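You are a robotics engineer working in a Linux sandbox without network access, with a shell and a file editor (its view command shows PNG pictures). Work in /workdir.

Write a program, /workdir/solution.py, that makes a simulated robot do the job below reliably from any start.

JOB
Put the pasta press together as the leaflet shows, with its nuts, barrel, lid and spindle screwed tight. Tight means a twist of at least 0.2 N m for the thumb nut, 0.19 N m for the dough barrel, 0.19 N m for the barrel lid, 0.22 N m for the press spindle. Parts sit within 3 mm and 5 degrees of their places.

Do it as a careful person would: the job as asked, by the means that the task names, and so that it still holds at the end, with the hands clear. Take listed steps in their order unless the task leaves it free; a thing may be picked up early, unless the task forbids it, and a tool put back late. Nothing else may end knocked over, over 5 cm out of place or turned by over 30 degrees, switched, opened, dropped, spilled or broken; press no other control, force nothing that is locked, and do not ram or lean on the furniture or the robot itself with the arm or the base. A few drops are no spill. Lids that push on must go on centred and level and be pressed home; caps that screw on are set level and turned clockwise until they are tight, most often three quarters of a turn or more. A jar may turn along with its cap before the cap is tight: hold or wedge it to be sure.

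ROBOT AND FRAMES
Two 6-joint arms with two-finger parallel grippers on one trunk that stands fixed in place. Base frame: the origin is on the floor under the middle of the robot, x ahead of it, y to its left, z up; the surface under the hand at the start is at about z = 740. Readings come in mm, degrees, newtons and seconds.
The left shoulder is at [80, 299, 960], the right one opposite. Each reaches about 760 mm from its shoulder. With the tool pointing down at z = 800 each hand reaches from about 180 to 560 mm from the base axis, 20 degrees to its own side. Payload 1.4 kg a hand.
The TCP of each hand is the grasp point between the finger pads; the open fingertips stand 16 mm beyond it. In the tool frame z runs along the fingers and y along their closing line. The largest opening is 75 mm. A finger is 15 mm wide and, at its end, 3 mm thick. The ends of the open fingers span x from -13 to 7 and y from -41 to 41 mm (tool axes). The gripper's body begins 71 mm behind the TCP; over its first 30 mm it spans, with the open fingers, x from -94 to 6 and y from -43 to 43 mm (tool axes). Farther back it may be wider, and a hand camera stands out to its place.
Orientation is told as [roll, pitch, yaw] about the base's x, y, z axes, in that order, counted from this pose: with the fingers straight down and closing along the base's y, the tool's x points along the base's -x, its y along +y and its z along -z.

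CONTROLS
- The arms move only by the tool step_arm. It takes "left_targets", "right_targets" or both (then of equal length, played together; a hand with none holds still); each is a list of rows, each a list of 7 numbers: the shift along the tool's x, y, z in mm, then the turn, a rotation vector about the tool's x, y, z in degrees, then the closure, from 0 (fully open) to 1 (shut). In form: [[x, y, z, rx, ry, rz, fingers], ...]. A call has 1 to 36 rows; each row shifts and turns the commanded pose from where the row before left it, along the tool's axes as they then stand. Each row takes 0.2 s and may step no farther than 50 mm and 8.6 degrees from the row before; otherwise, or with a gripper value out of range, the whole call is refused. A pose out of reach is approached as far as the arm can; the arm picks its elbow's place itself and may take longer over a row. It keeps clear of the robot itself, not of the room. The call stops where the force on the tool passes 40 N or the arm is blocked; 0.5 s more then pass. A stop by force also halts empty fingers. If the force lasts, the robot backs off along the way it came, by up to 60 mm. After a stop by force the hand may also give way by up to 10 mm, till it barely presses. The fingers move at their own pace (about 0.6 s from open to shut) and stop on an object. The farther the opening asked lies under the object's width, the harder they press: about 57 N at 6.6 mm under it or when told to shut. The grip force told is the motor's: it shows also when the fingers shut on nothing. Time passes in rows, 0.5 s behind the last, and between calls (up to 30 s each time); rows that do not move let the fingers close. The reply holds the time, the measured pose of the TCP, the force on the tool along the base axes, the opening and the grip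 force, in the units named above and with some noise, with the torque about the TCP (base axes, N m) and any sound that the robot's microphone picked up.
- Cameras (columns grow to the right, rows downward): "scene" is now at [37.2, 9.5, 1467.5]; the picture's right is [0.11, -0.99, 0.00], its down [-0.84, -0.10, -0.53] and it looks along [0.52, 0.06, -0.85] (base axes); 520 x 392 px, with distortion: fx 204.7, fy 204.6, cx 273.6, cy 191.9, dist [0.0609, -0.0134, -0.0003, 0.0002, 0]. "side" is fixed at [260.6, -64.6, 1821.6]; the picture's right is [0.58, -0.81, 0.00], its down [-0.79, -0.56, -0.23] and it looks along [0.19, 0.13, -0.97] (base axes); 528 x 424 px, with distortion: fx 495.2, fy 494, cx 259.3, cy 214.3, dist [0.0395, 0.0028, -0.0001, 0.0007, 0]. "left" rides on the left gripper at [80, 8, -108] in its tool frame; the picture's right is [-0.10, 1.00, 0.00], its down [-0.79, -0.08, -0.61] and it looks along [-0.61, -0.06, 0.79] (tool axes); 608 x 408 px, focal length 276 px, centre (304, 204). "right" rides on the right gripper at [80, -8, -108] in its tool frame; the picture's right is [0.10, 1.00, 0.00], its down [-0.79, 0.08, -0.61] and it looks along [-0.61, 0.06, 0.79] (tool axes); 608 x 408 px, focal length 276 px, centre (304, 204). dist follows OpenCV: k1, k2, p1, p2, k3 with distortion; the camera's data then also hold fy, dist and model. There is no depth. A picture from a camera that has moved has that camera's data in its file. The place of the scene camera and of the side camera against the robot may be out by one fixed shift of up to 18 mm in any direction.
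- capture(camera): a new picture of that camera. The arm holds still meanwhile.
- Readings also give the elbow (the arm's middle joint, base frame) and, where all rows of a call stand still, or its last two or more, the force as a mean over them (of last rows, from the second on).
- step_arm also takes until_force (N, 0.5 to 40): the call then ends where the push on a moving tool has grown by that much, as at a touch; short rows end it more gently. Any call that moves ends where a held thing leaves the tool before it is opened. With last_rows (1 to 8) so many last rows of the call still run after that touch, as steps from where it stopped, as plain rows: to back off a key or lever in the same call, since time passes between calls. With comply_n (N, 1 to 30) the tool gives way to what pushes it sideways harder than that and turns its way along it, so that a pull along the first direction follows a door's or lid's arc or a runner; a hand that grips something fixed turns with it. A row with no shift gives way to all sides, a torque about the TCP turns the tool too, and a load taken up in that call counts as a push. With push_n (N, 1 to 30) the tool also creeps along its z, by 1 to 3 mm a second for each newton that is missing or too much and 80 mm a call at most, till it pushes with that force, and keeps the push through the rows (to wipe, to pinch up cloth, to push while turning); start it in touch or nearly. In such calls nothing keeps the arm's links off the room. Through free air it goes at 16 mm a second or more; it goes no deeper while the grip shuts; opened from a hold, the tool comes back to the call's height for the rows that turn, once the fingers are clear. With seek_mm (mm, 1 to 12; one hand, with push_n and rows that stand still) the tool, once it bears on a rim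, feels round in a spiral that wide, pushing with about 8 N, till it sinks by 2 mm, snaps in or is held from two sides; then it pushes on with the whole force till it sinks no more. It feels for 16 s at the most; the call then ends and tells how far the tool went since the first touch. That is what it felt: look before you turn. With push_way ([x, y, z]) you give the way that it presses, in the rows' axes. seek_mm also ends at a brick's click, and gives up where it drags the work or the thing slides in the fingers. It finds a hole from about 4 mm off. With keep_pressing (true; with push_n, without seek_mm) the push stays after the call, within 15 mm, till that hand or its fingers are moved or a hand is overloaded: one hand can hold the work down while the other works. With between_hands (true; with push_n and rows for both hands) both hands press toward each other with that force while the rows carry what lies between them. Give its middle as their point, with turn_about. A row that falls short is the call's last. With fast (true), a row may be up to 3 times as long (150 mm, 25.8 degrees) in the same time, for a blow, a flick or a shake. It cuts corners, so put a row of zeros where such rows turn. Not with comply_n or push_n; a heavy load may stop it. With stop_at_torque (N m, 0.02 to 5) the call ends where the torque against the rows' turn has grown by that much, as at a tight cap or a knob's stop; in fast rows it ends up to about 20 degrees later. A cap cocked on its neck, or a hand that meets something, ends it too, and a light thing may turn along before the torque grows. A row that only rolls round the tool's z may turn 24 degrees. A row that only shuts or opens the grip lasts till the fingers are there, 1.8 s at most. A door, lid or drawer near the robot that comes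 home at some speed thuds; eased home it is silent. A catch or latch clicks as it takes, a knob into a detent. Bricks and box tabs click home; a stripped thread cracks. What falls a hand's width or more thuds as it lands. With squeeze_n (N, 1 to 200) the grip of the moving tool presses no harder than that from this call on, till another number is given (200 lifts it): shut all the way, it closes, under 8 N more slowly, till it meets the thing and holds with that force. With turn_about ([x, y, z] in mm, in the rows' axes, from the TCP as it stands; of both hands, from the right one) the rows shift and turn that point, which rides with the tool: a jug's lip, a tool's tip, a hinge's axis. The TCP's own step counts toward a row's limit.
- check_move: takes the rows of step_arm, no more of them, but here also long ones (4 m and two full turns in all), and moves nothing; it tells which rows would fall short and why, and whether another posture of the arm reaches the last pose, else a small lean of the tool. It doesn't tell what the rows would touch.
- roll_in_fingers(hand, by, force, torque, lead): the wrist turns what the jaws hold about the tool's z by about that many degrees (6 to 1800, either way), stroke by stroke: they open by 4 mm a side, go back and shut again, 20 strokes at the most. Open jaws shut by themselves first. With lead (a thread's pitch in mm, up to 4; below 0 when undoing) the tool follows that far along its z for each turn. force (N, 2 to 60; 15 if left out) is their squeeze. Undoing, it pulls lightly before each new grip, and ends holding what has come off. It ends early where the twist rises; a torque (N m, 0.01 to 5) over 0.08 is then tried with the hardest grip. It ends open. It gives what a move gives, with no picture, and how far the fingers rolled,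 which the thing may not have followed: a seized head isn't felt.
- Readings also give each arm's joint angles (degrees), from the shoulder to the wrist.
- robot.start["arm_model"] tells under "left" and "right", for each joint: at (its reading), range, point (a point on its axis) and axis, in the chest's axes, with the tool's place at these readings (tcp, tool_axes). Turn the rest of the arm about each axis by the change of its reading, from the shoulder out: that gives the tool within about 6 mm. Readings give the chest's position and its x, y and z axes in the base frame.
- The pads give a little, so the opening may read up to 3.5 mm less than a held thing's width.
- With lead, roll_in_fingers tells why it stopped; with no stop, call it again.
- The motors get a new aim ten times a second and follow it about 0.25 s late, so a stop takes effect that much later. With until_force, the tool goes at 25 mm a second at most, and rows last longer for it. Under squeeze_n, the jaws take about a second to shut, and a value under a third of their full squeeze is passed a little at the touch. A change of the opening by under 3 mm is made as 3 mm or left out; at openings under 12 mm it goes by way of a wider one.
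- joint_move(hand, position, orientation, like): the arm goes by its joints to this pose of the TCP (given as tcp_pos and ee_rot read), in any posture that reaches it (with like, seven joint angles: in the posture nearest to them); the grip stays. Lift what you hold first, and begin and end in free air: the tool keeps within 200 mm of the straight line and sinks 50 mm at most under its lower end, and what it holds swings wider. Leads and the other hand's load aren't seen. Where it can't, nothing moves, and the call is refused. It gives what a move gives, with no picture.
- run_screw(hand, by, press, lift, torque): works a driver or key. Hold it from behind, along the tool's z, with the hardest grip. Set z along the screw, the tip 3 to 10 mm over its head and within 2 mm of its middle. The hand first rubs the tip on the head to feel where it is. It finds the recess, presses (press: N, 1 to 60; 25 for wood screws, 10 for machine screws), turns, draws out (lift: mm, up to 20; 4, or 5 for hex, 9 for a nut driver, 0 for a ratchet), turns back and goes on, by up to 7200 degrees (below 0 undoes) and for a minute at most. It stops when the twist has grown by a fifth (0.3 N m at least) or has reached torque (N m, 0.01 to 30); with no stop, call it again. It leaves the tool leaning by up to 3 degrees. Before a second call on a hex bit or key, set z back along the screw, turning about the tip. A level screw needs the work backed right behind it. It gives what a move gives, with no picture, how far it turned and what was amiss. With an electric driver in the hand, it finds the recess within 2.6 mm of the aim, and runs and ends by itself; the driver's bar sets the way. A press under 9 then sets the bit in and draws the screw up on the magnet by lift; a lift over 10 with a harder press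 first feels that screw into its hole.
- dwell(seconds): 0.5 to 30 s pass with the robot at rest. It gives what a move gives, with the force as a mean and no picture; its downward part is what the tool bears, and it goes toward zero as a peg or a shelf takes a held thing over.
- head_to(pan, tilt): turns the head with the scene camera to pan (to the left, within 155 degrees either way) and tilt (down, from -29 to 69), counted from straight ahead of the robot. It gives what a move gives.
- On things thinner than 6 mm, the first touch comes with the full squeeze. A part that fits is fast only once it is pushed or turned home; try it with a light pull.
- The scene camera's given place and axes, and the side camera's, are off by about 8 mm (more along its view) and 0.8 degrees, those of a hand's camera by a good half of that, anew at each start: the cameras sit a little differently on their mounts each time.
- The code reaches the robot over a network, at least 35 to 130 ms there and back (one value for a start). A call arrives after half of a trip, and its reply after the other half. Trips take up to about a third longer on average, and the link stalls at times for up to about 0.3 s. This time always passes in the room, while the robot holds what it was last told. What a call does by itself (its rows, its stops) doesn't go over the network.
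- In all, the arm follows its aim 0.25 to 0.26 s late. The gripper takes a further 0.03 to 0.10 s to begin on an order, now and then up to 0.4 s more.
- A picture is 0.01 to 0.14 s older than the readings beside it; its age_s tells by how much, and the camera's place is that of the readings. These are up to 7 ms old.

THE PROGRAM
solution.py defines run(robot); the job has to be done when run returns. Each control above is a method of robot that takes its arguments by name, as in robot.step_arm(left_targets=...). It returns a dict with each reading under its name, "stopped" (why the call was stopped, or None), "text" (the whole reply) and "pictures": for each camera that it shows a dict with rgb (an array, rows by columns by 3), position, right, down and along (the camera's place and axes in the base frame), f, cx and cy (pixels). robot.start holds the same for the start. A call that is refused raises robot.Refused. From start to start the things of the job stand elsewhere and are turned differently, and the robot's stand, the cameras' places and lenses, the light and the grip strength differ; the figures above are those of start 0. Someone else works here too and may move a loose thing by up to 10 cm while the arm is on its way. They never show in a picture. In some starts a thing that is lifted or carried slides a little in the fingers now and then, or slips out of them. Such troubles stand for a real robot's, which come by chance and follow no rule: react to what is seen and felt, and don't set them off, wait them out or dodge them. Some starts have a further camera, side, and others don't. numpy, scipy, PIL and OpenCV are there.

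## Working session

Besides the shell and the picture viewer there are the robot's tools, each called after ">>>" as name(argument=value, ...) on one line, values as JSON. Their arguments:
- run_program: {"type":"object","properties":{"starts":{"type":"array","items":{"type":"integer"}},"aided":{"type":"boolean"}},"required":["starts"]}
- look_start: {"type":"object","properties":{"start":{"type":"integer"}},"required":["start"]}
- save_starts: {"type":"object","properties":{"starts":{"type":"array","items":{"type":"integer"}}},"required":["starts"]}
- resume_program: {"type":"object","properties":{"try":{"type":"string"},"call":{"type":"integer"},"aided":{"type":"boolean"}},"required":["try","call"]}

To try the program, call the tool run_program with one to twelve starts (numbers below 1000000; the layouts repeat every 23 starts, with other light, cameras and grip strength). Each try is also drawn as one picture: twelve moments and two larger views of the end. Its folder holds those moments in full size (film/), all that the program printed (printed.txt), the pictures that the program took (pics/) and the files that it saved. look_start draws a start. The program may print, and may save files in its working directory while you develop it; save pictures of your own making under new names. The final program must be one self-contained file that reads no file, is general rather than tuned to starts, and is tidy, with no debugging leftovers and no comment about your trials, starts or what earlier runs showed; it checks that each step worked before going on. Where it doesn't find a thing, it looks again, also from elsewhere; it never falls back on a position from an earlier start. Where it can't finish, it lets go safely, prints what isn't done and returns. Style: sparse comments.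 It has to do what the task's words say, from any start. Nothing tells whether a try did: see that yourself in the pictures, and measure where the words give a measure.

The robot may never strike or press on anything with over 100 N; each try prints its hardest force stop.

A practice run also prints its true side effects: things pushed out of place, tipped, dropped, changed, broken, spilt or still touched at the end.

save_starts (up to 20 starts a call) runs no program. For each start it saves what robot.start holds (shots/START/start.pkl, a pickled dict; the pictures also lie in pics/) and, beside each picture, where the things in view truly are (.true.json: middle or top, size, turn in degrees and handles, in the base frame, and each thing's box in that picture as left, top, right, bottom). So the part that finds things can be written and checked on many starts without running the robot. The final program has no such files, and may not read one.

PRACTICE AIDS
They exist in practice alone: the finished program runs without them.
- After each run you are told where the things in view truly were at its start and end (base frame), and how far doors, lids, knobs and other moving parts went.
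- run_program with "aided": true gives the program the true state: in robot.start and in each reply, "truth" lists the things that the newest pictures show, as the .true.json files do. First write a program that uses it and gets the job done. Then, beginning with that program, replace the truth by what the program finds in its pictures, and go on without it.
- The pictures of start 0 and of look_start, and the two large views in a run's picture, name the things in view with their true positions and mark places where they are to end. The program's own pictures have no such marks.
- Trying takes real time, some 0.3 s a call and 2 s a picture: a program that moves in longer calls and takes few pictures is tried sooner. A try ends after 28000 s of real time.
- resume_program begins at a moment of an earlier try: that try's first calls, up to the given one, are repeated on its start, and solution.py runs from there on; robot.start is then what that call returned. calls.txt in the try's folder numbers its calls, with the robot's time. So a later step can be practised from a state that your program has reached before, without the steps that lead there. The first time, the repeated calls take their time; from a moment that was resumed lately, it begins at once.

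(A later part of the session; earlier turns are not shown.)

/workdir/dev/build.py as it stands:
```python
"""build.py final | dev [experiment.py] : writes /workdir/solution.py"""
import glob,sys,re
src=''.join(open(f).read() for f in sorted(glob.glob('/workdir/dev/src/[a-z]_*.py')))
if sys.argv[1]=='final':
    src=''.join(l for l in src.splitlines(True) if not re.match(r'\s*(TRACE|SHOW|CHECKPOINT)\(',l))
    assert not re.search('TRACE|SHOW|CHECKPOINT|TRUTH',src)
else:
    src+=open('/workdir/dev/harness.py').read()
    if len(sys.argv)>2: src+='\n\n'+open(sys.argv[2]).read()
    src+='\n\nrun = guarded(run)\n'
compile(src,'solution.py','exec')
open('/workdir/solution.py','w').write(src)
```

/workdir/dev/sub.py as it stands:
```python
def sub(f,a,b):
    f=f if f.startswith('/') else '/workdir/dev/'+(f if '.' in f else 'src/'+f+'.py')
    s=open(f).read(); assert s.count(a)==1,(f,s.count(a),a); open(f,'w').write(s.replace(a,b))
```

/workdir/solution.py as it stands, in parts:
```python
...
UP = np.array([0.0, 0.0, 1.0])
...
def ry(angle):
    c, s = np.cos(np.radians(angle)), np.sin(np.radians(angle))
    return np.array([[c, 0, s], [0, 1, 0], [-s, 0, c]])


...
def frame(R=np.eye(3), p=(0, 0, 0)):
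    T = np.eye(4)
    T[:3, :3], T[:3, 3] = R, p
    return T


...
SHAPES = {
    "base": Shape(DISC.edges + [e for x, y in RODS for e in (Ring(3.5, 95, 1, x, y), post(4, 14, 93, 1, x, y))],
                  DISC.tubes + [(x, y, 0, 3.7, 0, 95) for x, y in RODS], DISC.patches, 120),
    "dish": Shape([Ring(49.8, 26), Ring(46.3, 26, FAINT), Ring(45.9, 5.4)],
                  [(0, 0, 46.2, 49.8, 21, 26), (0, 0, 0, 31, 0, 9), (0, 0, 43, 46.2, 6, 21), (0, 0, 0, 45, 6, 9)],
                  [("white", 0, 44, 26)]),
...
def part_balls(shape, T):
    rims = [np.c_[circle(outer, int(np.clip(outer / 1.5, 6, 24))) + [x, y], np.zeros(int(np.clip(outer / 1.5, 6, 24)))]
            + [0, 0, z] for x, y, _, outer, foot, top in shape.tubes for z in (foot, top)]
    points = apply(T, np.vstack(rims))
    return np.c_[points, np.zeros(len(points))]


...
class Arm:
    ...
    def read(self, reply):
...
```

```bash
cd /workdir; ls runs | tail -5; for f in $(find runs/*055* -name printed.txt | sort); do echo $f; grep -h "examined" $f | cut -c1-230; done | head -60; sed -n 36,50p dev/src/b_shapes.py
```

```text
054_start245
055_start114
055_start115
055_start116
055_start118
runs/055_start114/printed.txt
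runs/055_start115/printed.txt
runs/055_start116/printed.txt
runs/055_start118/printed.txt
                  [("white", 0, 44, 26)]),
    "leg": Shape([Ring(10.9, 60), Ring(4.5, 60), Ring(10.9, 0), Ring(4.5, 0), post(10.9, 0, 60)],
                 [(0, 0, 0, 10.9, 0, 60)], [("wood", 6, 10, 60), ("dark", 0, 3, 60)]),
    "plate": Shape([Ring(22.7, 17.3), Ring(24.8, 17.3)]
                   + [e for (x, y), R in zip(RODS, (rz(90), rz(210), rz(330))) for e in (
                       Ring(4.75, 7.8, 1, x, y), Ring(12.9, 7.8, 1, x, y, R, 125), Ring(34, 7.7, 1, 0, 0, R @ rz(180), 41),
                       Bar(R @ [36, 10, 7.8], R @ [57, 10, 7.8]), Bar(R @ [36, -10, 7.8], R @ [57, -10, 7.8]))],
                   [(0, 0, 22.7, 24.8, 0, 17.3), (0, 0, 19, 34, 0, 7.7)]
                   + [(k * x, k * y, 0, r, 0, 7.8) for x, y in RODS for k, r in ((1, 12.9), (.66, 10))],
                   [("steel", 24, 32, 10)], 120),
    "nut": Shape([Ring(13.3, 14), Ring(4.2, 13.8), Ring(13.5, 4.1), Ring(8.9, 0), Ring(4.2, 0), post(13.7, 4, 14, FAINT)],
                 [(0, 0, 0, 13.3, 4, 14), (0, 0, 0, 8.7, 0, 4)], [("brass", 6, 12, 14), ("dark", 0, 2.5, 14)]),
    "die": Shape([Ring(21, 17.5), Ring(21.5, 0), post(21.7, 0, 17, FAINT)]
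                 + [Ring(4, z, 1, x, y) for z, holes in ((17.5, HOLES), (0, HOLES[1:])) for x, y in holes],
                 [(0, 0, 0, 21.5, 0, 17.5)], [("brass", 17, 20, 18), ("brass", 0, 7, 18), ("spotted", 11, 14, 18)], 60),
```

```bash
cd /workdir; ls runs/055_start114; for s in 114 115 116 118; do echo == $s; grep -h "examined" runs/055_start$s/*.txt runs/055_start$s/*/*.txt 2>/dev/null | cut -c1-230; done | head -60
```

```text
calls.txt
ck_0047.pkl
ck_0069.pkl
ck_0102.pkl
ck_0130.pkl
ck_0165.pkl
ck_0166.pkl
ck_0196.pkl
ck_0197.pkl
ck_0226.pkl
ck_0227.pkl
ck_0258.pkl
ck_0259.pkl
ck_0347.pkl
ck_0348.pkl
film
film.png
out.txt
ov
pics
printed.txt
sends.pkl
solution.py
st
== 114
458s #288 examined plate [0.22 0.24 0.15 0.22 0.27 0.14] [421.49  70.82 748.65] 0.0 
458s #288 examined plate [0.82 0.83 0.8  0.81 0.83 0.81] [358.82  33.11 767.65] 26.37 
528s #320 examined plate [0.35 0.34 0.34 0.34 0.34 0.3 ] [385.86 -20.49 748.65] 0.0 
528s #320 examined plate [0.91 0.88 0.85 0.9  0.89 0.84] [381.09  -6.28 767.82] 26.51 
== 115
527s #328 examined plate [0.42 0.58 0.23 0.41 0.59 0.22] [273.17  -0.13 748.64] 0.0 
527s #328 examined plate [0.79 0.92 0.92 0.77 0.92 0.92] [216.03 -35.01 765.2 ] 21.72 
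594s #354 examined plate [0.48 0.39 0.43 0.53 0.43 0.45] [756.02   2.09 748.64] 0.0 
606s #360 examined plate [0.48 0.34 0.38 0.48 0.33 0.38] [ 746.31 -103.66  748.65] 0.0 
644s #371 examined plate [0.56 0.42 0.4  0.57 0.42 0.3 ] [287.91  10.04 748.68] 0.0 
644s #371 examined plate [0.93 0.89 0.47 0.93 0.89 0.46] [216.26 -35.53 765.2 ] 21.59 
712s #398 examined plate [0.49 0.37 0.48 0.48 0.34 0.47] [758.3    2.46 748.65] 0.0 
724s #404 examined plate [0.49 0.33 0.27 0.5  0.23 0.27] [ 748.91 -108.44  748.64] 0.0 
756s #414 examined plate [0.51 0.49 0.39 0.52 0.48 0.38] [757.05 -97.12 748.63] 0.0 
770s #420 examined plate [0.02 0.05 0.11 0.02 0.06 0.11] [ 655.68 -437.34  748.65] 0.0 
779s #422 examined plate [0.42 0.43] [216.9  -32.29 768.65] 0.0 
791s #428 examined plate [0.21 0.2  0.19 0.16 0.2  0.2 ] [216.9  -32.29 843.65] 0.0 
791s #428 examined plate [0.2  0.44 0.47 0.17 0.42 0.49] [198.88   3.88 823.4 ] 57.13 
800s #430 examined plate [0.44 0.45] [216.9  -32.29 760.65] 0.0 
906s #483 examined plate [0.4  0.39 0.35 0.41 0.42 0.36] [758.86 199.9  748.65] 0.0 
906s #483 examined plate [0.83 0.84 0.65 0.85 0.83 0.64] [757.26 151.45 730.29] 33.23 
1044s #565 examined piston [0.87 0.96 0.93 0.86 0.97 0.92] [482.39 232.7  760.56] 0.0 
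1077s #579 examined piston [0.91 0.97 0.86 0.9  0.97 0.86] [482.55 232.67 760.59] 0.0 
1111s #593 examined piston [0.89 0.94 0.95 0.89 0.96 0.95] [482.43 232.7  760.56] 0.0 
1219s #650 examined piston [0.91 0.95 0.91 0.91 0.94 0.93] [482.4  232.78 760.53] 0.01 
1251s #664 examined piston [0.88 0.98 0.89 0.88 0.97 0.9 ] [482.6  232.68 760.48] 0.0 
== 116
142s #67 examined dish [0.98 0.91 0.96 0.98 0.91 0.96] [334.47   0.93 752.82] 0.02 
297s #161 examined dish [0.41 0.32 0.24 0.4  0.35 0.2 ] [360.64 -23.6  765.  ] 0.0 
297s #161 examined dish [0.6  0.62 0.43 0.59 0.65 0.41] [366.65  -5.86 795.47] 49.84 
316s #167 examined dish [0.21 0.35 0.28 0.23 0.35 0.29] [368.04 -32.27 753.  ] 0.0 
316s #167 examined dish [0.93 0.97 1.   1.   1.   0.99] [363.14  -7.94 797.51] 66.79 
363s #180 examined nut [0.95 0.96 0.89 0.96 0.98 0.86] [ 329.34 -298.46  746.95] 0.0 
387s #190 examined nut [0.92 0.9  0.84 0.9  0.93 0.84] [ 437.88 -357.63  746.95] 0.0 
436s #216 examined dish [0.4  0.4  0.48 0.41 0.44 0.46] [392.55  16.13 753.  ] 0.0 
436s #216 examined dish [1.   1.   0.99 1.   1.   0.99] [386.97  15.61 759.52] 15.28 
755s #439 examined plate [0.35 0.43 0.45 0.38 0.41 0.47] [340.5  -99.5  748.65] 0.0 
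755s #439 examined plate [0.87 0.83 0.87 0.88 0.83 0.86] [ 340.52 -103.29  768.77] 27.58 
== 118
395s #240 examined dish [0.94 0.85 0.97 0.93 0.83 0.96] [315.18 -38.45 770.31] 0.68 (321,-39 z18-44 yaw77 tilt0)
634s #416 examined plate [0.5  0.42 0.41 0.5  0.37 0.49] [395.84 -18.35 748.65] 0.0 
634s #416 examined plate [0.87 0.93 0.88 0.89 0.93 0.88] [395.04 -28.34 766.03] 24.24 
1151s #661 examined die [0.88 0.88] [418.32 -28.63 762.21] 89.53 
1209s #686 examined die [0.87 0.82 0.84 0.86 0.82 0.83] [313.01 146.28 761.24] 90.75 
1264s #703 examined die [0.81 0.85 0.76 0.81 0.87 0.77] [312.92 146.23 761.38] 90.49 
1319s #720 examined die [0.79 0.94 0.86 0.83 0.93 0.89] [312.89 146.37 761.27] 90.6 
1444s #789 examined die [0.83 0.86 0.91 0.87 0.87 0.91] [425.28 161.42 748.79] 0.01 
1670s #934 examined lid [0.95 0.94 0.86 0.95 0.97 0.84] [403.72  -0.27 750.89] 179.79 
1726s #962 examined lid [0.77 0.83 0.9  0.76 0.84 0.91] [393.91 220.83 750.49] 179.55 
1794s #994 examined lid [0.89 0.95 0.97 0.89 0.95 0.97] [ 452.81 -154.6   768.62] 90.27 
1856s #1024 examined lid [0.96 0.99 0.96 0.96 0.98 0.96] [399.65 219.78 750.53] 0.0 
```

```bash
cd /workdir/dev; python build.py final && python lint.py; cp ../solution.py solution_056.py; diff solution_053.py solution_056.py; wc -l ../solution.py; python -c "import ast;ast.parse(open('/workdir/solution.py').read())"
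```

```text
once: ['run']
attrs never read set()
long [(839, 128)]
269c269
<     return [(*apply(T, [x, y, 0])[:2], inner, outer, T[2, 3] + foot, T[2, 3] + top)
---
>     return [(*apply(T, [x, y, 0])[:2], inner, outer, *apply(T, [[x, y, foot], [x, y, top]])[:, 2])
835a836,861
> def leaning_pose(pics, shape, foot):
>     """The slanting pose on or over a spot that explains most edges, found by ever finer random draws."""
>     def frames(draws):
>         R = Rotation.from_rotvec(draws[:, 3:] * [1, 1, 0], degrees=True) * Rotation.from_rotvec(draws[:, 3:] * UP, degrees=True)
>         return R.as_matrix(), draws[:, :3] - R.apply(UP * shape.height / 2)
> 
>     def scores(pic, draws, blur):
>         xx, xy, yy = cv2.split(pic.slopes)
>         edges = cv2.GaussianBlur(np.dstack([xx - yy, 2 * xy]) * (pic.clear / (xx + yy + 60))[..., None], (0, 0), blur)
>         (R, p), back = frames(draws), inv(pic.camera)
>         points, ways, sure = outline(shape, R[0].T @ (pic.camera[:3, 3] - p[0]), shape.radius / 25 + blur / 2)
>         R, p = np.float32(back[:3, :3] @ R).transpose(0, 2, 1), np.float32(apply(back, p))[:, None]
>         u, ahead = (pic.pixels(np.float32(X) @ R + p) for X in (points, points + .5 * ways))
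>         (a, b), (x, y) = np.moveaxis(pic.sample(edges, u), 2, 0), np.moveaxis(ahead - u, 2, 0)
>         return (a * (y * y - x * x) - 2 * b * x * y) / (x * x + y * y + 1e-9) @ sure
> 
>     random, reach = np.random.default_rng(0), 15 + shape.radius / 3
>     spread = np.array([reach, reach, 30, 32, 32, shape.period / 2])
>     draws = np.r_[np.zeros((1, 6)), spread * random.uniform(-1, 1, (24000, 6))]
>     draws[:, :3] += foot + UP * (20 + shape.height / 2)
>     for blur, width, kept in ((4, .15, 600), (3, .1, 200), (2.5, .08, 80), (2, .06, 40), (1.5, .04, 15), (1, .02, 1)):
>         best = draws[np.argsort(-sum(scores(pic, draws, blur) for pic in pics))[:kept]]
>         draws = np.r_[best, best[np.arange(8000) % kept] + width * spread * random.normal(size=(8000, 6))]
>     return frame(*(part[0] for part in frames(best)))
> 
> 
1264c1290
< def upended(T):
---
> def tipped(T):
1266,1268c1292,1295
<     if lean(T) < 15:
<         return shift(*T[:3, 3])
<     return frame(ry(180) if lean(T) > 155 else rz(heading(T[:, 2])) @ ry(lean(T)), T[:3, 3])
---
>     if not 5 < lean(T) < 155:
>         return frame(ry(180 * toppled(T)), T[:3, 3])
>     toward = rz(heading(T[:, 2]))
>     return frame(toward @ ry(lean(T)) @ (np.eye(3) if toppled(T) else toward.T), T[:3, 3])
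1272c1299
<     return upended(T) @ grip_frame(np.zeros(3), grip)
---
>     return tipped(T) @ grip_frame(np.zeros(3), grip)
1304c1331
<         G, extra = grip_frame(T[:3, 3], grip), ((grip.tilt - 10) / 28) ** 2
---
>         G, extra = tool_on(T, grip), ((grip.tilt - 10) / 28) ** 2
1372c1399,1400
<         return [grip._replace(yaw=grip.yaw + k) for k in ((0, *aslant) if 15 < lean(T) < 155 else range(0, 360, 20))]
---
>         along = (0, *aslant) if toppled(T) else [heading(T[:, 2])]
>         return [grip._replace(yaw=grip.yaw + k) for k in (along if 5 < lean(T) < 155 else range(0, 360, 20))]
1399c1427,1428
<     hold = UPENDED_HOLDS[thing.kind]
---
>     if not (hold := UPENDED_HOLDS.get(thing.kind)):
>         return NO_MOVE
1625c1654,1661
<         world, matches = self.world, []
---
>         def confirm(least):
>             matches = []
>             for pic in pics * 2:
>                 world.observe(pic)
>                 matches += [thing.match] * (thing.match is not None)
>             thing.known = bool(matches) and np.mean(matches) > least
> 
>         world, foot = self.world, T[:3, 3]
1627c1663
<         pics = list(islice(self.views(T[:3, 3] + 12 * UP, 60 + thing.shape.height, 22), 3))
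---
>         pics = list(islice(self.views(foot + 12 * UP, 60 + thing.shape.height, 22), 3))
1630,1635c1666,1672
<             world.lay(thing, T if T[2, 3] > TABLE + 1 else best_pose(world, pics, thing, T[:2, 3]), 2.5)
<         for pic in pics * 2:
<             world.observe(pic)
<             if thing.match is not None:
<                 matches.append(thing.match)
<         thing.known = bool(matches) and np.mean(matches) > .62
---
>             world.lay(thing, T if foot[2] > TABLE + 1 else best_pose(world, pics, thing, foot[:2]), 2.5)
>             confirm(.62)
>         props = [t for t in world.things if t.known and t.kind in HOLDS]
>         if len(pics) > 1 and not thing.known and any(gaps_to(world, t, foot[:2]) < thing.shape.radius + 15 for t in props):
>             world.place(thing, leaning_pose(pics, thing.shape, foot), [2, 2, 2, 3, 3, 3 * (thing.shape.period > 0)])
>             confirm(.75)
>             thing.known &= part_balls(thing.shape, world.pose(thing))[:, 2].min() > TABLE - 7
1637a1675,1678
>     def floors(self):
>         return [TABLE + z for kind, heights in FLOORS.items() for z in heights
>                 if kind == "base" or self.world.one(kind).fitted]
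> 
1644,1646c1685,1686
<         floors = [TABLE + z for kind, heights in FLOORS.items() for z in heights
<                   if fell_on_press and (kind == "base" or world.one(kind).fitted)]
<         upright = sorted((c for z in [TABLE] + floors for c in candidates(world, pics, thing, 2, z)), key=best_first)
---
>         floors = [TABLE] + self.floors() * bool(fell_on_press)
>         upright = sorted((c for z in floors for c in candidates(world, pics, thing, 2, z)), key=best_first)
1663a1704,1706
>         for z in self.floors()[::-1] if over_press and thing.kind != "base" else ():
>             if self.examine(thing, resting(thing.shape, last[:2], 0, 0, z)):
>                 return
1736c1779
<         return upended(target) @ frame(rz(yaw)) @ inv(L)
---
>         return tipped(target) @ frame(rz(yaw)) @ inv(L)
2244 ../solution.py
```

```bash
cd /workdir/dev; cat > e.py <<'EOF'
from sub import sub
sub('d_finding', '''        R = Rotation.from_rotvec(draws[:, 3:] * [1, 1, 0], degrees=True) * Rotation.from_rotvec(draws[:, 3:] * UP, degrees=True)
''', '''        slant, spin = (Rotation.from_rotvec(draws[:, 3:] * axes, degrees=True) for axes in (1 - UP, UP))
        R = slant * spin
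''')
EOF
python e.py; grep -n "^UP\b" src/*.py; python build.py final && python lint.py; cp ../solution.py solution_056.py; cd /workdir; python - <<'EOF'
import solution as s, numpy as np
print(1 - s.UP, s.UP)
T = s.frame(s.ry(27), [0,0,761]); print(s.part_balls(s.SHAPES['plate'], T)[:,2].min())
EOF
grep -n "TRACE\|SHOW(\|CHECKPOINT\|TRUTH\|open(" solution.py | head
```

```text
src/a_geometry.py:14:UP = np.array([0.0, 0.0, 1.0])
once: ['run']
attrs never read set()
long []
[1. 1. 0.] [0. 0. 1.]
729.194480367178
```

>>> run_program(starts=[247,248,249,250,251,252,253,254,255,256,257,258], aided=false)

```text
start 247: the program ran to its end; ended at 1408 s after 764 calls; force stops 0; side effects: none; picture: runs/056_start247/film.png
truly, at the start (base frame, mm): pasta press base middle [521.0, -38.0, 787.0], turned -88.0 degrees; pasta dish middle [318.0, 274.0, 753.0], turned -79.0 degrees; three-armed plate middle [619.0, -214.0, 749.0], turned -87.0 degrees; wooden leg middle [469.0, -345.0, 770.0], turned 110.0 degrees; wooden leg middle [475.0, -208.0, 770.0], turned 116.0 degrees; wooden leg middle [318.0, -119.0, 770.0], turned 94.0 degrees; pasta die middle [467.0, 165.0, 749.0], turned -10.0 degrees; dough piston middle [368.0, 26.0, 761.0], turned 163.0 degrees; dough barrel middle [657.0, 186.0, 778.0], turned 53.0 degrees; barrel lid middle [497.0, 297.0, 751.0], turned 73.0 degrees; press spindle middle [628.0, -339.0, 767.0], turned 92.0 degrees; thumb nut middle [441.0, 98.0, 747.0], turned 121.0 degrees; thumb nut middle [341.0, -208.0, 747.0], turned -173.0 degrees; thumb nut middle [684.0, -401.0, 747.0], turned -47.0 degrees; small reamer cone middle [565.0, -545.0, 760.0], turned -90.0 degrees; fine juice sieve middle [500.0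, -685.0, 753.0], turned -90.0 degrees
truly, at the end (base frame, mm): pasta press base middle [295.0, -32.0, 787.0], turned -121.0 degrees; pasta dish middle [294.0, -32.0, 767.0], turned -131.0 degrees; three-armed plate middle [296.0, -15.0, 823.0], turned -1.0 degrees; wooden leg middle [296.0, 34.0, 784.0], turned -180.0 degrees; wooden leg middle [352.0, -66.0, 784.0], turned 144.0 degrees; wooden leg middle [237.0, -64.0, 784.0], turned 112.0 degrees; pasta die middle [295.0, -32.0, 831.0], turned -58.0 degrees; dough piston middle [296.0, -33.0, 861.0], turned 165.0 degrees; dough barrel middle [295.0, -32.0, 861.0], turned 67.0 degrees; barrel lid middle [295.0, -32.0, 900.0], turned 150.0 degrees; press spindle middle [295.0, -32.0, 912.0], turned -153.0 degrees; thumb nut middle [237.0, -65.0, 829.0], turned 126.0 degrees; thumb nut middle [351.0, -66.0, 829.0], turned -111.0 degrees; thumb nut middle [296.0, 34.0, 829.0], turned -55.0 degrees; fine juice sieve middle [500.0, -685.0, 753.0], turned -90.0 degrees; small reamer cone middle [565.0, -545.0, 760.0], turned -90.0 degrees
The pasta press is put together.

start 248: the program ran to its end; ended at 1332 s after 693 calls; force stops 0; side effects: none; picture: runs/056_start248/film.png
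truly, at the start (base frame, mm): pasta press base middle [483.0, -43.0, 787.0], turned -92.0 degrees; pasta dish middle [390.0, 150.0, 753.0], turned 73.0 degrees; three-armed plate middle [637.0, -227.0, 749.0], turned -92.0 degrees; wooden leg middle [634.0, -116.0, 770.0], turned 129.0 degrees; wooden leg middle [517.0, -189.0, 770.0], turned 30.0 degrees; wooden leg middle [331.0, -103.0, 770.0], turned 11.0 degrees; pasta die middle [327.0, 266.0, 749.0], turned 151.0 degrees; dough piston middle [665.0, 72.0, 761.0], turned -105.0 degrees; dough barrel middle [511.0, 302.0, 778.0], turned 13.0 degrees; barrel lid middle [634.0, 281.0, 751.0], turned 136.0 degrees; press spindle middle [429.0, -341.0, 767.0], turned -67.0 degrees; thumb nut middle [534.0, 97.0, 747.0], turned -39.0 degrees; thumb nut middle [438.0, -238.0, 747.0], turned 6.0 degrees; thumb nut middle [458.0, -428.0, 747.0], turned -171.0 degrees; spindle holder middle [525.0, -365.0, 755.0], turned -90.0 degrees
truly, at the end (base frame, mm): pasta press base middle [302.0, -31.0, 787.0], turned -131.0 degrees; pasta dish middle [301.0, -32.0, 767.0], turned 47.0 degrees; three-armed plate middle [305.0, -15.0, 823.0], turned -12.0 degrees; wooden leg middle [351.0, -75.0, 784.0], turned 148.0 degrees; wooden leg middle [239.0, -52.0, 784.0], turned 71.0 degrees; wooden leg middle [315.0, 34.0, 784.0], turned 24.0 degrees; pasta die middle [302.0, -31.0, 831.0], turned 104.0 degrees; dough piston middle [302.0, -31.0, 861.0], turned -138.0 degrees; dough barrel middle [302.0, -31.0, 861.0], turned -76.0 degrees; barrel lid middle [302.0, -31.0, 900.0], turned 152.0 degrees; press spindle middle [302.0, -31.0, 912.0], turned 36.0 degrees; thumb nut middle [315.0, 33.0, 829.0], turned -93.0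 degrees; thumb nut middle [239.0, -52.0, 829.0], turned 95.0 degrees; thumb nut middle [351.0, -75.0, 829.0], turned -74.0 degrees; spindle holder middle [525.0, -365.0, 755.0], turned -90.0 degrees; fine juice sieve middle [500.0, -685.0, 753.0], turned -90.0 degrees
The pasta press is put together.

start 249: the program ran to its end; ended at 1305 s after 690 calls; force stops 0; side effects: none; picture: runs/056_start249/film.png
truly, at the start (base frame, mm): pasta press base middle [507.0, -34.0, 787.0], turned 84.0 degrees; pasta dish middle [593.0, 144.0, 753.0], turned -93.0 degrees; three-armed plate middle [570.0, -281.0, 749.0], turned -110.0 degrees; wooden leg middle [389.0, -347.0, 770.0], turned -156.0 degrees; wooden leg middle [552.0, -515.0, 770.0], turned -94.0 degrees; wooden leg middle [649.0, 42.0, 770.0], turned -17.0 degrees; pasta die middle [349.0, -94.0, 749.0], turned 7.0 degrees; dough piston middle [310.0, 16.0, 761.0], turned -126.0 degrees; dough barrel middle [487.0, 212.0, 778.0], turned 7.0 degrees; barrel lid middle [433.0, 327.0, 751.0], turned -47.0 degrees; press spindle middle [335.0, -369.0, 767.0], turned 84.0 degrees; thumb nut middle [352.0, -187.0, 747.0], turned 2.0 degrees; thumb nut middle [449.0, -356.0, 747.0], turned -79.0 degrees; thumb nut middle [335.0, -443.0, 747.0], turned 172.0 degrees; spindle holder middle [525.0, -415.0, 755.0], turned -90.0 degrees
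truly, at the end (base frame, mm): pasta press base middle [301.0, -32.0, 787.0], turned 129.0 degrees; pasta dish middle [300.0, -31.0, 767.0], turned -135.0 degrees; three-armed plate middle [316.0, -38.0, 823.0], turned -112.0 degrees; wooden leg middle [362.0, -56.0, 784.0], turned -108.0 degrees; wooden leg middle [291.0, 33.0, 784.0], turned -4.0 degrees; wooden leg middle [249.0, -73.0, 784.0], turned -84.0 degrees; pasta die middle [300.0, -32.0, 831.0], turned 20.0 degrees; dough piston middle [301.0, -31.0, 861.0], turned -129.0 degrees; dough barrel middle [300.0, -32.0, 861.0], turned 15.0 degrees; barrel lid middle [300.0, -32.0, 900.0], turned -37.0 degrees; press spindle middle [300.0, -32.0, 912.0], turned -141.0 degrees; thumb nut middle [362.0, -56.0, 829.0], turned 71.0 degrees; thumb nut middle [291.0, 34.0, 829.0], turned 27.0 degrees; thumb nut middle [249.0, -73.0, 829.0], turned -52.0 degrees; spindle holder middle [525.0, -415.0, 755.0], turned -90.0 degrees; small reamer cone middle [565.0, -595.0, 760.0], turned -90.0 degrees
The pasta press is put together.

start 250: the program ran to its end; ended at 1321 s after 719 calls; force stops 0; side effects: none; picture: runs/056_start250/film.png
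truly, at the start (base frame, mm): pasta press base middle [503.0, -63.0, 787.0], turned -91.0 degrees; pasta dish middle [501.0, 119.0, 753.0], turned -86.0 degrees; three-armed plate middle [625.0, -267.0, 749.0], turned 162.0 degrees; wooden leg middle [392.0, 62.0, 770.0], turned -156.0 degrees; wooden leg middle [453.0, -530.0, 770.0], turned 51.0 degrees; wooden leg middle [626.0, -119.0, 770.0], turned -94.0 degrees; pasta die middle [395.0, 186.0, 749.0], turned 4.0 degrees; dough piston middle [646.0, 65.0, 761.0], turned 86.0 degrees; dough barrel middle [330.0, -98.0, 778.0], turned 42.0 degrees; barrel lid middle [598.0, 286.0, 751.0], turned -100.0 degrees; press spindle middle [480.0, -201.0, 767.0], turned -53.0 degrees; thumb nut middle [322.0, -261.0, 747.0], turned -17.0 degrees; thumb nut middle [393.0, -364.0, 747.0], turned 167.0 degrees; thumb nut middle [591.0, -388.0, 747.0], turned -111.0 degrees; spindle holder middle [525.0, -415.0, 755.0], turned -90.0 degrees; small reamer cone middle [565.0, -595.0, 760.0], turned -90.0 degrees
truly, at the end (base frame, mm): pasta press base middle [293.0, -25.0, 787.0], turned -131.0 degrees; pasta dish middle [293.0, -25.0, 767.0], turned -131.0 degrees; three-armed plate middle [306.0, -36.0, 823.0], turned -131.0 degrees; wooden leg middle [306.0, 40.0, 784.0], turned -158.0 degrees; wooden leg middle [231.0, -48.0, 784.0], turned 138.0 degrees; wooden leg middle [343.0, -69.0, 784.0], turned -72.0 degrees; pasta die middle [293.0, -24.0, 831.0], turned -32.0 degrees; dough piston middle [294.0, -25.0, 861.0], turned 53.0 degrees; dough barrel middle [294.0, -25.0, 861.0], turned 114.0 degrees; barrel lid middle [294.0, -25.0, 900.0], turned -85.0 degrees; press spindle middle [294.0, -25.0, 912.0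], turned 34.0 degrees; thumb nut middle [231.0, -47.0, 829.0], turned 73.0 degrees; thumb nut middle [344.0, -68.0, 829.0], turned -97.0 degrees; thumb nut middle [306.0, 39.0, 829.0], turned 3.0 degrees; spindle holder middle [525.0, -415.0, 755.0], turned -90.0 degrees; small reamer cone middle [565.0, -595.0, 760.0], turned -90.0 degrees
The pasta press is put together.

start 251: the program ran to its end; ended at 1468 s after 822 calls; force stops 0; side effects: none; picture: runs/056_start251/film.png
truly, at the start (base frame, mm): pasta press base middle [678.0, -1.0, 787.0], turned 91.0 degrees; pasta dish middle [363.0, -96.0, 753.0], turned 61.0 degrees; three-armed plate middle [645.0, -237.0, 749.0], turned 172.0 degrees; wooden leg middle [502.0, -291.0, 770.0], turned -52.0 degrees; wooden leg middle [541.0, 94.0, 770.0], turned 172.0 degrees; wooden leg middle [493.0, -410.0, 770.0], turned 35.0 degrees; pasta die middle [481.0, 124.0, 749.0], turned -117.0 degrees; dough piston middle [471.0, -29.0, 761.0], turned 176.0 degrees; dough barrel middle [405.0, 214.0, 778.0], turned 0.0 degrees; barrel lid middle [688.0, 242.0, 751.0], turned 26.0 degrees; press spindle middle [515.0, -174.0, 767.0], turned 173.0 degrees; thumb nut middle [614.0, 127.0, 747.0], turned -89.0 degrees; thumb nut middle [524.0, -225.0, 747.0], turned -57.0 degrees; thumb nut middle [709.0, -418.0, 747.0], turned 146.0 degrees; spindle holder middle [575.0, -365.0, 755.0], turned -90.0 degrees; small reamer cone middle [615.0, -545.0, 760.0], turned -90.0 degrees
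truly, at the end (base frame, mm): pasta press base middle [304.0, -38.0, 787.0], turned 115.0 degrees; pasta dish middle [303.0, -39.0, 767.0], turned 87.0 degrees; three-armed plate middle [319.0, -47.0, 823.0], turned -125.0 degrees; wooden leg middle [310.0, 28.0, 784.0], turned 1.0 degrees; wooden leg middle [358.0, -76.0, 784.0], turned 142.0 degrees; wooden leg middle [244.0, -66.0, 784.0], turned 103.0 degrees; pasta die middle [305.0, -37.0, 831.0], turned -151.0 degrees; dough piston middle [304.0, -38.0, 861.0], turned -170.0 degrees; dough barrel middle [305.0, -38.0, 861.0], turned 13.0 degrees; barrel lid middle [305.0, -38.0, 900.0], turned 23.0 degrees; press spindle middle [305.0, -38.0, 912.0], turned -142.0 degrees; thumb nut middle [244.0, -65.0, 829.0], turned -111.0 degrees; thumb nut middle [358.0, -76.0, 829.0], turned 78.0 degrees; thumb nut middle [310.0, 28.0, 829.0], turned 167.0 degrees; spindle holder middle [575.0, -365.0, 755.0], turned -90.0 degrees; fine juice sieve middle [550.0, -685.0, 753.0], turned -90.0 degrees
The pasta press is put together.

start 252: the program ran to its end; ended at 1555 s after 857 calls; force stops 1, the hardest at 40 N; side effects: none; picture: runs/056_start252/film.png
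truly, at the start (base frame, mm): pasta press base middle [539.0, -76.0, 787.0], turned -92.0 degrees; pasta dish middle [316.0, -33.0, 753.0], turned -101.0 degrees; three-armed plate middle [637.0, -274.0, 749.0], turned -87.0 degrees; wooden leg middle [441.0, -238.0, 770.0], turned -36.0 degrees; wooden leg middle [668.0, -134.0, 770.0], turned -50.0 degrees; wooden leg middle [425.0, -287.0, 770.0], turned -123.0 degrees; pasta die middle [466.0, 201.0, 749.0], turned 49.0 degrees; dough piston middle [651.0, 231.0, 761.0], turned 140.0 degrees; dough barrel middle [605.0, 74.0, 778.0], turned -165.0 degrees; barrel lid middle [433.0, 80.0, 751.0], turned -4.0 degrees; press spindle middle [444.0, -363.0, 767.0], turned 134.0 degrees; thumb nut middle [679.0, 27.0, 747.0], turned 6.0 degrees; thumb nut middle [373.0, -198.0, 747.0], turned 27.0 degrees; thumb nut middle [292.0, -424.0, 747.0], turned 92.0 degrees; spindle holder middle [525.0, -415.0, 755.0], turned -90.0 degrees
truly, at the end (base frame, mm): pasta press base middle [295.0, -26.0, 787.0], turned -142.0 degrees; pasta dish middle [294.0, -25.0, 767.0], turned -130.0 degrees; three-armed plate middle [301.0, -11.0, 823.0], turned -22.0 degrees; wooden leg middle [319.0, 36.0, 784.0], turned -4.0 degrees; wooden leg middle [229.0, -35.0, 784.0], turned 27.0 degrees; wooden leg middle [335.0, -78.0, 784.0], turned -86.0 degrees; pasta die middle [295.0, -26.0, 831.0], turned 8.0 degrees; dough piston middle [295.0, -26.0, 861.0], turned 94.0 degrees; dough barrel middle [295.0, -26.0, 861.0], turned -127.0 degrees; barrel lid middle [295.0, -26.0, 900.0], turned 36.0 degrees; press spindle middle [295.0, -26.0, 912.0], turned -143.0 degrees; thumb nut middle [320.0, 35.0, 829.0], turned 59.0 degrees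; thumb nut middle [229.0, -35.0, 829.0], turned 105.0 degrees; thumb nut middle [335.0, -78.0, 829.0], turned -158.0 degrees; spindle holder middle [525.0, -415.0, 755.0], turned -90.0 degrees; small reamer cone middle [565.0, -595.0, 760.0], turned -90.0 degrees
Setback: the left arm was stopped
Setback: the nut is not seen in the fingers
Setback: the nut is not seen in the fingers
The pasta press is put together.

start 253: the program ran to its end; ended at 1338 s after 694 calls; force stops 0; side effects: none; picture: runs/056_start253/film.png
truly, at the start (base frame, mm): pasta press base middle [519.0, 35.0, 787.0], turned 95.0 degrees; pasta dish middle [489.0, 215.0, 753.0], turned -42.0 degrees; three-armed plate middle [621.0, -182.0, 749.0], turned -90.0 degrees; wooden leg middle [403.0, -51.0, 770.0], turned -82.0 degrees; wooden leg middle [661.0, 99.0, 770.0], turned 109.0 degrees; wooden leg middle [477.0, -94.0, 770.0], turned -2.0 degrees; pasta die middle [377.0, 368.0, 749.0], turned 38.0 degrees; dough piston middle [640.0, 167.0, 761.0], turned -167.0 degrees; dough barrel middle [324.0, 207.0, 778.0], turned -172.0 degrees; barrel lid middle [516.0, 426.0, 751.0], turned -76.0 degrees; press spindle middle [410.0, -117.0, 767.0], turned -87.0 degrees; thumb nut middle [321.0, -63.0, 747.0], turned 126.0 degrees; thumb nut middle [273.0, -3.0, 747.0], turned -128.0 degrees; thumb nut middle [414.0, -239.0, 747.0], turned -38.0 degrees; spindle holder middle [525.0, -315.0, 755.0], turned -90.0 degrees; small reamer cone middle [565.0, -495.0, 760.0], turned -90.0 degrees
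truly, at the end (base frame, mm): pasta press base middle [289.0, 30.0, 787.0], turned 71.0 degrees; pasta dish middle [289.0, 30.0, 767.0], turned -115.0 degrees; three-armed plate middle [302.0, 41.0, 823.0], turned -49.0 degrees; wooden leg middle [302.0, -35.0, 784.0], turned -89.0 degrees; wooden leg middle [339.0, 74.0, 784.0], turned 89.0 degrees; wooden leg middle [226.0, 50.0, 784.0], turned 23.0 degrees; pasta die middle [289.0, 30.0, 831.0], turned -23.0 degrees; dough piston middle [290.0, 30.0, 861.0], turned 158.0 degrees; dough barrel middle [290.0, 30.0, 861.0], turned -131.0 degrees; barrel lid middle [290.0, 30.0, 900.0], turned -7.0 degrees; press spindle middle [290.0, 30.0, 912.0], turned -62.0 degrees; thumb nut middle [227.0, 51.0, 829.0], turned 170.0 degrees; thumb nut middle [339.0, 73.0, 829.0], turned -70.0 degrees; thumb nut middle [302.0, -35.0, 829.0], turned 44.0 degrees; fine juice sieve middle [500.0, -635.0, 753.0], turned -90.0 degrees; small reamer cone middle [565.0, -495.0, 760.0], turned -90.0 degrees
Setback: the lid is no longer seen on the table
The pasta press is put together.

start 254: the program ran to its end; ended at 1267 s after 674 calls; force stops 0; side effects: none; picture: runs/056_start254/film.png
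truly, at the start (base frame, mm): pasta press base middle [428.0, -169.0, 787.0], turned 2.0 degrees; pasta dish middle [258.0, -55.0, 753.0], turned -100.0 degrees; three-armed plate middle [618.0, -318.0, 749.0], turned -108.0 degrees; wooden leg middle [484.0, -345.0, 770.0], turned 168.0 degrees; wooden leg middle [419.0, -489.0, 770.0], turned -131.0 degrees; wooden leg middle [628.0, -467.0, 770.0], turned 142.0 degrees; pasta die middle [504.0, 79.0, 749.0], turned 63.0 degrees; dough piston middle [410.0, 151.0, 761.0], turned -11.0 degrees; dough barrel middle [610.0, -57.0, 778.0], turned -4.0 degrees; barrel lid middle [644.0, 109.0, 751.0], turned -143.0 degrees; press spindle middle [631.0, -543.0, 767.0], turned 50.0 degrees; thumb nut middle [324.0, -301.0, 747.0], turned 99.0 degrees; thumb nut middle [432.0, -360.0, 747.0], turned 115.0 degrees; thumb nut middle [452.0, -411.0, 747.0], turned 102.0 degrees; spindle holder middle [525.0, -465.0, 755.0], turned -90.0 degrees
truly, at the end (base frame, mm): pasta press base middle [277.0, -44.0, 787.0], turned 31.0 degrees; pasta dish middle [276.0, -43.0, 767.0], turned -87.0 degrees; three-armed plate middle [293.0, -44.0, 823.0], turned -89.0 degrees; wooden leg middle [343.0, -43.0, 784.0], turned -145.0 degrees; wooden leg middle [245.0, -102.0, 784.0], turned -59.0 degrees; wooden leg middle [243.0, 13.0, 784.0], turned -120.0 degrees; pasta die middle [276.0, -44.0, 831.0], turned 32.0 degrees; dough piston middle [276.0, -43.0, 861.0], turned -45.0 degrees; dough barrel middle [276.0, -44.0, 861.0], turned 91.0 degrees; barrel lid middle [276.0, -44.0, 900.0], turned -123.0 degrees; press spindle middle [276.0, -44.0, 912.0], turned 75.0 degrees; thumb nut middle [243.0, 13.0, 829.0], turned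 -159.0 degrees; thumb nut middle [343.0, -43.0, 829.0], turned -130.0 degrees; thumb nut middle [245.0, -101.0, 829.0], turned -153.0 degrees; spindle holder middle [525.0, -465.0, 755.0], turned -90.0 degrees; small reamer cone middle [565.0, -645.0, 760.0], turned -90.0 degrees
The pasta press is put together.

start 255: the program ran to its end; ended at 1516 s after 804 calls; force stops 0; side effects: none; picture: runs/056_start255/film.png
truly, at the start (base frame, mm): pasta press base middle [528.0, -167.0, 787.0], turned 11.0 degrees; pasta dish middle [308.0, 30.0, 753.0], turned 72.0 degrees; three-armed plate middle [294.0, -202.0, 749.0], turned 95.0 degrees; wooden leg middle [548.0, -369.0, 770.0], turned -125.0 degrees; wooden leg middle [471.0, -338.0, 770.0], turned 147.0 degrees; wooden leg middle [350.0, -333.0, 770.0], turned -47.0 degrees; pasta die middle [386.0, 243.0, 749.0], turned -108.0 degrees; dough piston middle [419.0, 159.0, 761.0], turned 94.0 degrees; dough barrel middle [645.0, 119.0, 778.0], turned -67.0 degrees; barrel lid middle [323.0, 151.0, 751.0], turned 152.0 degrees; press spindle middle [613.0, -572.0, 767.0], turned 149.0 degrees; thumb nut middle [618.0, -321.0, 747.0], turned 115.0 degrees; thumb nut middle [484.0, -408.0, 747.0], turned -177.0 degrees; thumb nut middle [681.0, -299.0, 747.0], turned 46.0 degrees; spindle holder middle [525.0, -465.0, 755.0], turned -90.0 degrees
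truly, at the end (base frame, mm): pasta press base middle [294.0, -48.0, 787.0], turned -75.0 degrees; pasta dish middle [293.0, -48.0, 767.0], turned 75.0 degrees; three-armed plate middle [282.0, -36.0, 823.0], turned 45.0 degrees; wooden leg middle [247.0, -2.0, 784.0], turned -59.0 degrees; wooden leg middle [357.0, -32.0, 784.0], turned -168.0 degrees; wooden leg middle [276.0, -112.0, 784.0], turned 4.0 degrees; pasta die middle [294.0, -47.0, 831.0], turned -154.0 degrees; dough piston middle [293.0, -47.0, 861.0], turned 59.0 degrees; dough barrel middle [294.0, -48.0, 861.0], turned -33.0 degrees; barrel lid middle [294.0, -48.0, 900.0], turned -51.0 degrees; press spindle middle [294.0, -48.0, 912.0], turned -140.0 degrees; thumb nut middle [277.0, -112.0, 829.0], turned -158.0 degrees; thumb nut middle [247.0, -1.0, 829.0], turned -43.0 degrees; thumb nut middle [358.0, -31.0, 829.0], turned 125.0 degrees; spindle holder middle [525.0, -465.0, 755.0], turned -90.0 degrees; small reamer cone middle [565.0, -645.0, 760.0], turned -90.0 degrees
Setback: not found: spindle
The pasta press is put together.

start 256: the program ran to its end; ended at 1488 s after 830 calls; force stops 0; side effects: none; picture: runs/056_start256/film.png
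truly, at the start (base frame, mm): pasta press base middle [638.0, -174.0, 787.0], turned 175.0 degrees; pasta dish middle [377.0, -145.0, 753.0], turned 109.0 degrees; three-armed plate middle [693.0, -384.0, 749.0], turned -97.0 degrees; wooden leg middle [486.0, -146.0, 770.0], turned 9.0 degrees; wooden leg middle [524.0, -600.0, 770.0], turned 126.0 degrees; wooden leg middle [512.0, -291.0, 770.0], turned 137.0 degrees; pasta die middle [511.0, 127.0, 749.0], turned -72.0 degrees; dough piston middle [534.0, -14.0, 761.0], turned -88.0 degrees; dough barrel middle [445.0, 38.0, 778.0], turned -27.0 degrees; barrel lid middle [598.0, 85.0, 751.0], turned 168.0 degrees; press spindle middle [341.0, -405.0, 767.0], turned 49.0 degrees; thumb nut middle [529.0, -351.0, 747.0], turned -166.0 degrees; thumb nut middle [477.0, -203.0, 747.0], turned 161.0 degrees; thumb nut middle [502.0, -479.0, 747.0], turned 25.0 degrees; spindle holder middle [575.0, -515.0, 755.0], turned -90.0 degrees
truly, at the end (base frame, mm): pasta press base middle [304.0, -36.0, 787.0], turned -139.0 degrees; pasta dish middle [303.0, -36.0, 767.0], turned 72.0 degrees; three-armed plate middle [310.0, -21.0, 823.0], turned -19.0 degrees; wooden leg middle [347.0, -86.0, 784.0], turned 26.0 degrees; wooden leg middle [239.0, -50.0, 784.0], turned -121.0 degrees; wooden leg middle [325.0, 26.0, 784.0], turned -173.0 degrees; pasta die middle [303.0, -36.0, 831.0], turned -82.0 degrees; dough piston middle [303.0, -36.0, 861.0], turned -73.0 degrees; dough barrel middle [304.0, -36.0, 861.0], turned 56.0 degrees; barrel lid middle [304.0, -36.0, 900.0], turned -110.0 degrees; press spindle middle [304.0, -36.0, 912.0], turned 58.0 degrees; thumb nut middle [325.0, 26.0, 829.0], turned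 -116.0 degrees; thumb nut middle [347.0, -86.0, 829.0], turned 171.0 degrees; thumb nut middle [239.0, -49.0, 829.0], turned 88.0 degrees; spindle holder middle [575.0, -515.0, 755.0], turned -90.0 degrees
Setback: the base is not where it was
The pasta press is put together.

start 257: the program ran to its end; ended at 1446 s after 786 calls; force stops 0; side effects: none; picture: runs/056_start257/film.png
truly, at the start (base frame, mm): pasta press base middle [503.0, 20.0, 787.0], turned -101.0 degrees; pasta dish middle [485.0, 428.0, 753.0], turned -136.0 degrees; three-armed plate middle [630.0, -168.0, 749.0], turned -86.0 degrees; wooden leg middle [610.0, -356.0, 770.0], turned -138.0 degrees; wooden leg middle [367.0, 28.0, 770.0], turned -6.0 degrees; wooden leg middle [310.0, -7.0, 770.0], turned -24.0 degrees; pasta die middle [271.0, 56.0, 749.0], turned 101.0 degrees; dough piston middle [409.0, 219.0, 761.0], turned -26.0 degrees; dough barrel middle [676.0, -6.0, 778.0], turned 144.0 degrees; barrel lid middle [592.0, 250.0, 751.0], turned 92.0 degrees; press spindle middle [457.0, -156.0, 767.0], turned 115.0 degrees; thumb nut middle [528.0, -156.0, 747.0], turned -43.0 degrees; thumb nut middle [515.0, -404.0, 747.0], turned 16.0 degrees; thumb nut middle [242.0, -180.0, 747.0], turned 38.0 degrees; spindle holder middle [525.0, -315.0, 755.0], turned -90.0 degrees
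truly, at the end (base frame, mm): pasta press base middle [301.0, 23.0, 787.0], turned -132.0 degrees; pasta dish middle [300.0, 23.0, 767.0], turned 136.0 degrees; three-armed plate middle [305.0, 39.0, 823.0], turned -12.0 degrees; wooden leg middle [238.0, 2.0, 784.0], turned -48.0 degrees; wooden leg middle [349.0, -22.0, 784.0], turned -9.0 degrees; wooden leg middle [315.0, 87.0, 784.0], turned -15.0 degrees; pasta die middle [301.0, 23.0, 831.0], turned 82.0 degrees; dough barrel middle [301.0, 23.0, 861.0], turned -156.0 degrees; barrel lid middle [301.0, 23.0, 900.0], turned 119.0 degrees; press spindle middle [301.0, 23.0, 912.0], turned -139.0 degrees; thumb nut middle [315.0, 87.0, 829.0], turned 14.0 degrees; thumb nut middle [349.0, -22.0, 829.0], turned 121.0 degrees; thumb nut middle [238.0, 3.0, 829.0], turned 52.0 degrees; fine juice sieve middle [500.0, -635.0, 753.0], turned -90.0 degrees; small reamer cone middle [565.0, -495.0, 760.0], turned -90.0 degrees; spindle holder middle [525.0, -315.0, 755.0], turned -90.0 degrees
Setback: the base is not where it was
Setback: the spindle is no longer seen on the table
The pasta press is put together.

start 258: the program ran to its end; ended at 1275 s after 664 calls; force stops 0; side effects: none; picture: runs/056_start258/film.png
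truly, at the start (base frame, mm): pasta press base middle [520.0, -19.0, 787.0], turned -89.0 degrees; pasta dish middle [522.0, 347.0, 753.0], turned 10.0 degrees; three-armed plate middle [645.0, -216.0, 749.0], turned -86.0 degrees; wooden leg middle [345.0, -135.0, 770.0], turned -58.0 degrees; wooden leg middle [495.0, -211.0, 770.0], turned -118.0 degrees; wooden leg middle [537.0, -143.0, 770.0], turned -24.0 degrees; pasta die middle [408.0, 126.0, 749.0], turned 35.0 degrees; dough piston middle [658.0, 56.0, 761.0], turned 170.0 degrees; dough barrel middle [528.0, 225.0, 778.0], turned -5.0 degrees; barrel lid middle [661.0, 302.0, 751.0], turned 166.0 degrees; press spindle middle [387.0, -368.0, 767.0], turned 114.0 degrees; thumb nut middle [421.0, -464.0, 747.0], turned -34.0 degrees; thumb nut middle [380.0, -206.0, 747.0], turned -32.0 degrees; thumb nut middle [439.0, -169.0, 747.0], turned 22.0 degrees; spindle holder middle [525.0, -365.0, 755.0], turned -90.0 degrees; small reamer cone middle [565.0, -545.0, 760.0], turned -90.0 degrees
truly, at the end (base frame, mm): pasta press base middle [294.0, -22.0, 787.0], turned -126.0 degrees; pasta dish middle [292.0, -22.0, 767.0], turned -65.0 degrees; three-armed plate middle [296.0, -6.0, 823.0], turned -7.0 degrees; wooden leg middle [347.0, -61.0, 784.0], turned -46.0 degrees; wooden leg middle [233.0, -48.0, 784.0], turned -87.0 degrees; wooden leg middle [301.0, 43.0, 784.0], turned 13.0 degrees; pasta die middle [294.0, -22.0, 831.0], turned 7.0 degrees; dough piston middle [294.0, -23.0, 861.0], turned 138.0 degrees; dough barrel middle [294.0, -22.0, 861.0], turned 60.0 degrees; barrel lid middle [294.0, -22.0, 900.0], turned 167.0 degrees; press spindle middle [294.0, -22.0, 912.0], turned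 -137.0 degrees; thumb nut middle [347.0, -61.0, 829.0], turned 75.0 degrees; thumb nut middle [233.0, -49.0, 829.0], turned 51.0 degrees; thumb nut middle [301.0, 43.0, 829.0], turned 101.0 degrees; spindle holder middle [525.0, -365.0, 755.0], turned -90.0 degrees; fine juice sieve middle [500.0, -685.0, 753.0], turned -90.0 degrees
Setback: the leg is no longer seen on the table
The pasta press is put together.
```

```bash
cd /workdir/runs; ls 056_start257 056_start257/film; ls 056_start257/pics | wc -l; ls 056_start257/pics | tail -60 | tr '\n' ' '; echo; grep -n -i "stop" 056_start252/calls.txt | grep -vi "stop_at_torque" | head; head -5 056_start252/calls.txt | cut -c1-300
```

```text
056_start257:
calls.txt
film
film.png
pics
printed.txt
solution.py

056_start257/film:
00_0s.png
01_40s.png
02_110s.png
03_175s.png
04_242s.png
05_345s.png
06_487s.png
07_671s.png
08_882s.png
09_1086s.png
10_1274s.png
11_1446s.png
420
711_left.json 711_left.png 713_left.json 713_left.png 716_left.json 716_left.png 718_left.json 718_left.png 724_left.json 724_left.png 726_left.json 726_left.png 728_left.json 728_left.png 730_left.json 730_left.png 740_left.json 740_left.png 743_left.json 743_left.png 745_left.json 745_left.png 748_left.json 748_left.png 751_left.json 751_left.png 753_left.json 753_left.png 764_left.json 764_left.png 768_right.json 768_right.png 770_right.json 770_right.png 774_right.json 774_right.png 780_right.json 780_right.png 782_right.json 782_right.png 784_right.json 784_right.png 790_right.json 790_right.png 797_right.json 797_right.png 799_right.json 799_right.png 801_right.json 801_right.png 804_right.json 804_right.png 814_right.json 814_right.png 823_right.json 823_right.png 833_right.json 833_right.png 842_right.json 842_right.png 
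1 0.8 s joint_move
2 3.9 s step_arm
3 4.7 s joint_move
4 7.5 s step_arm
5 8.3 s joint_move
```

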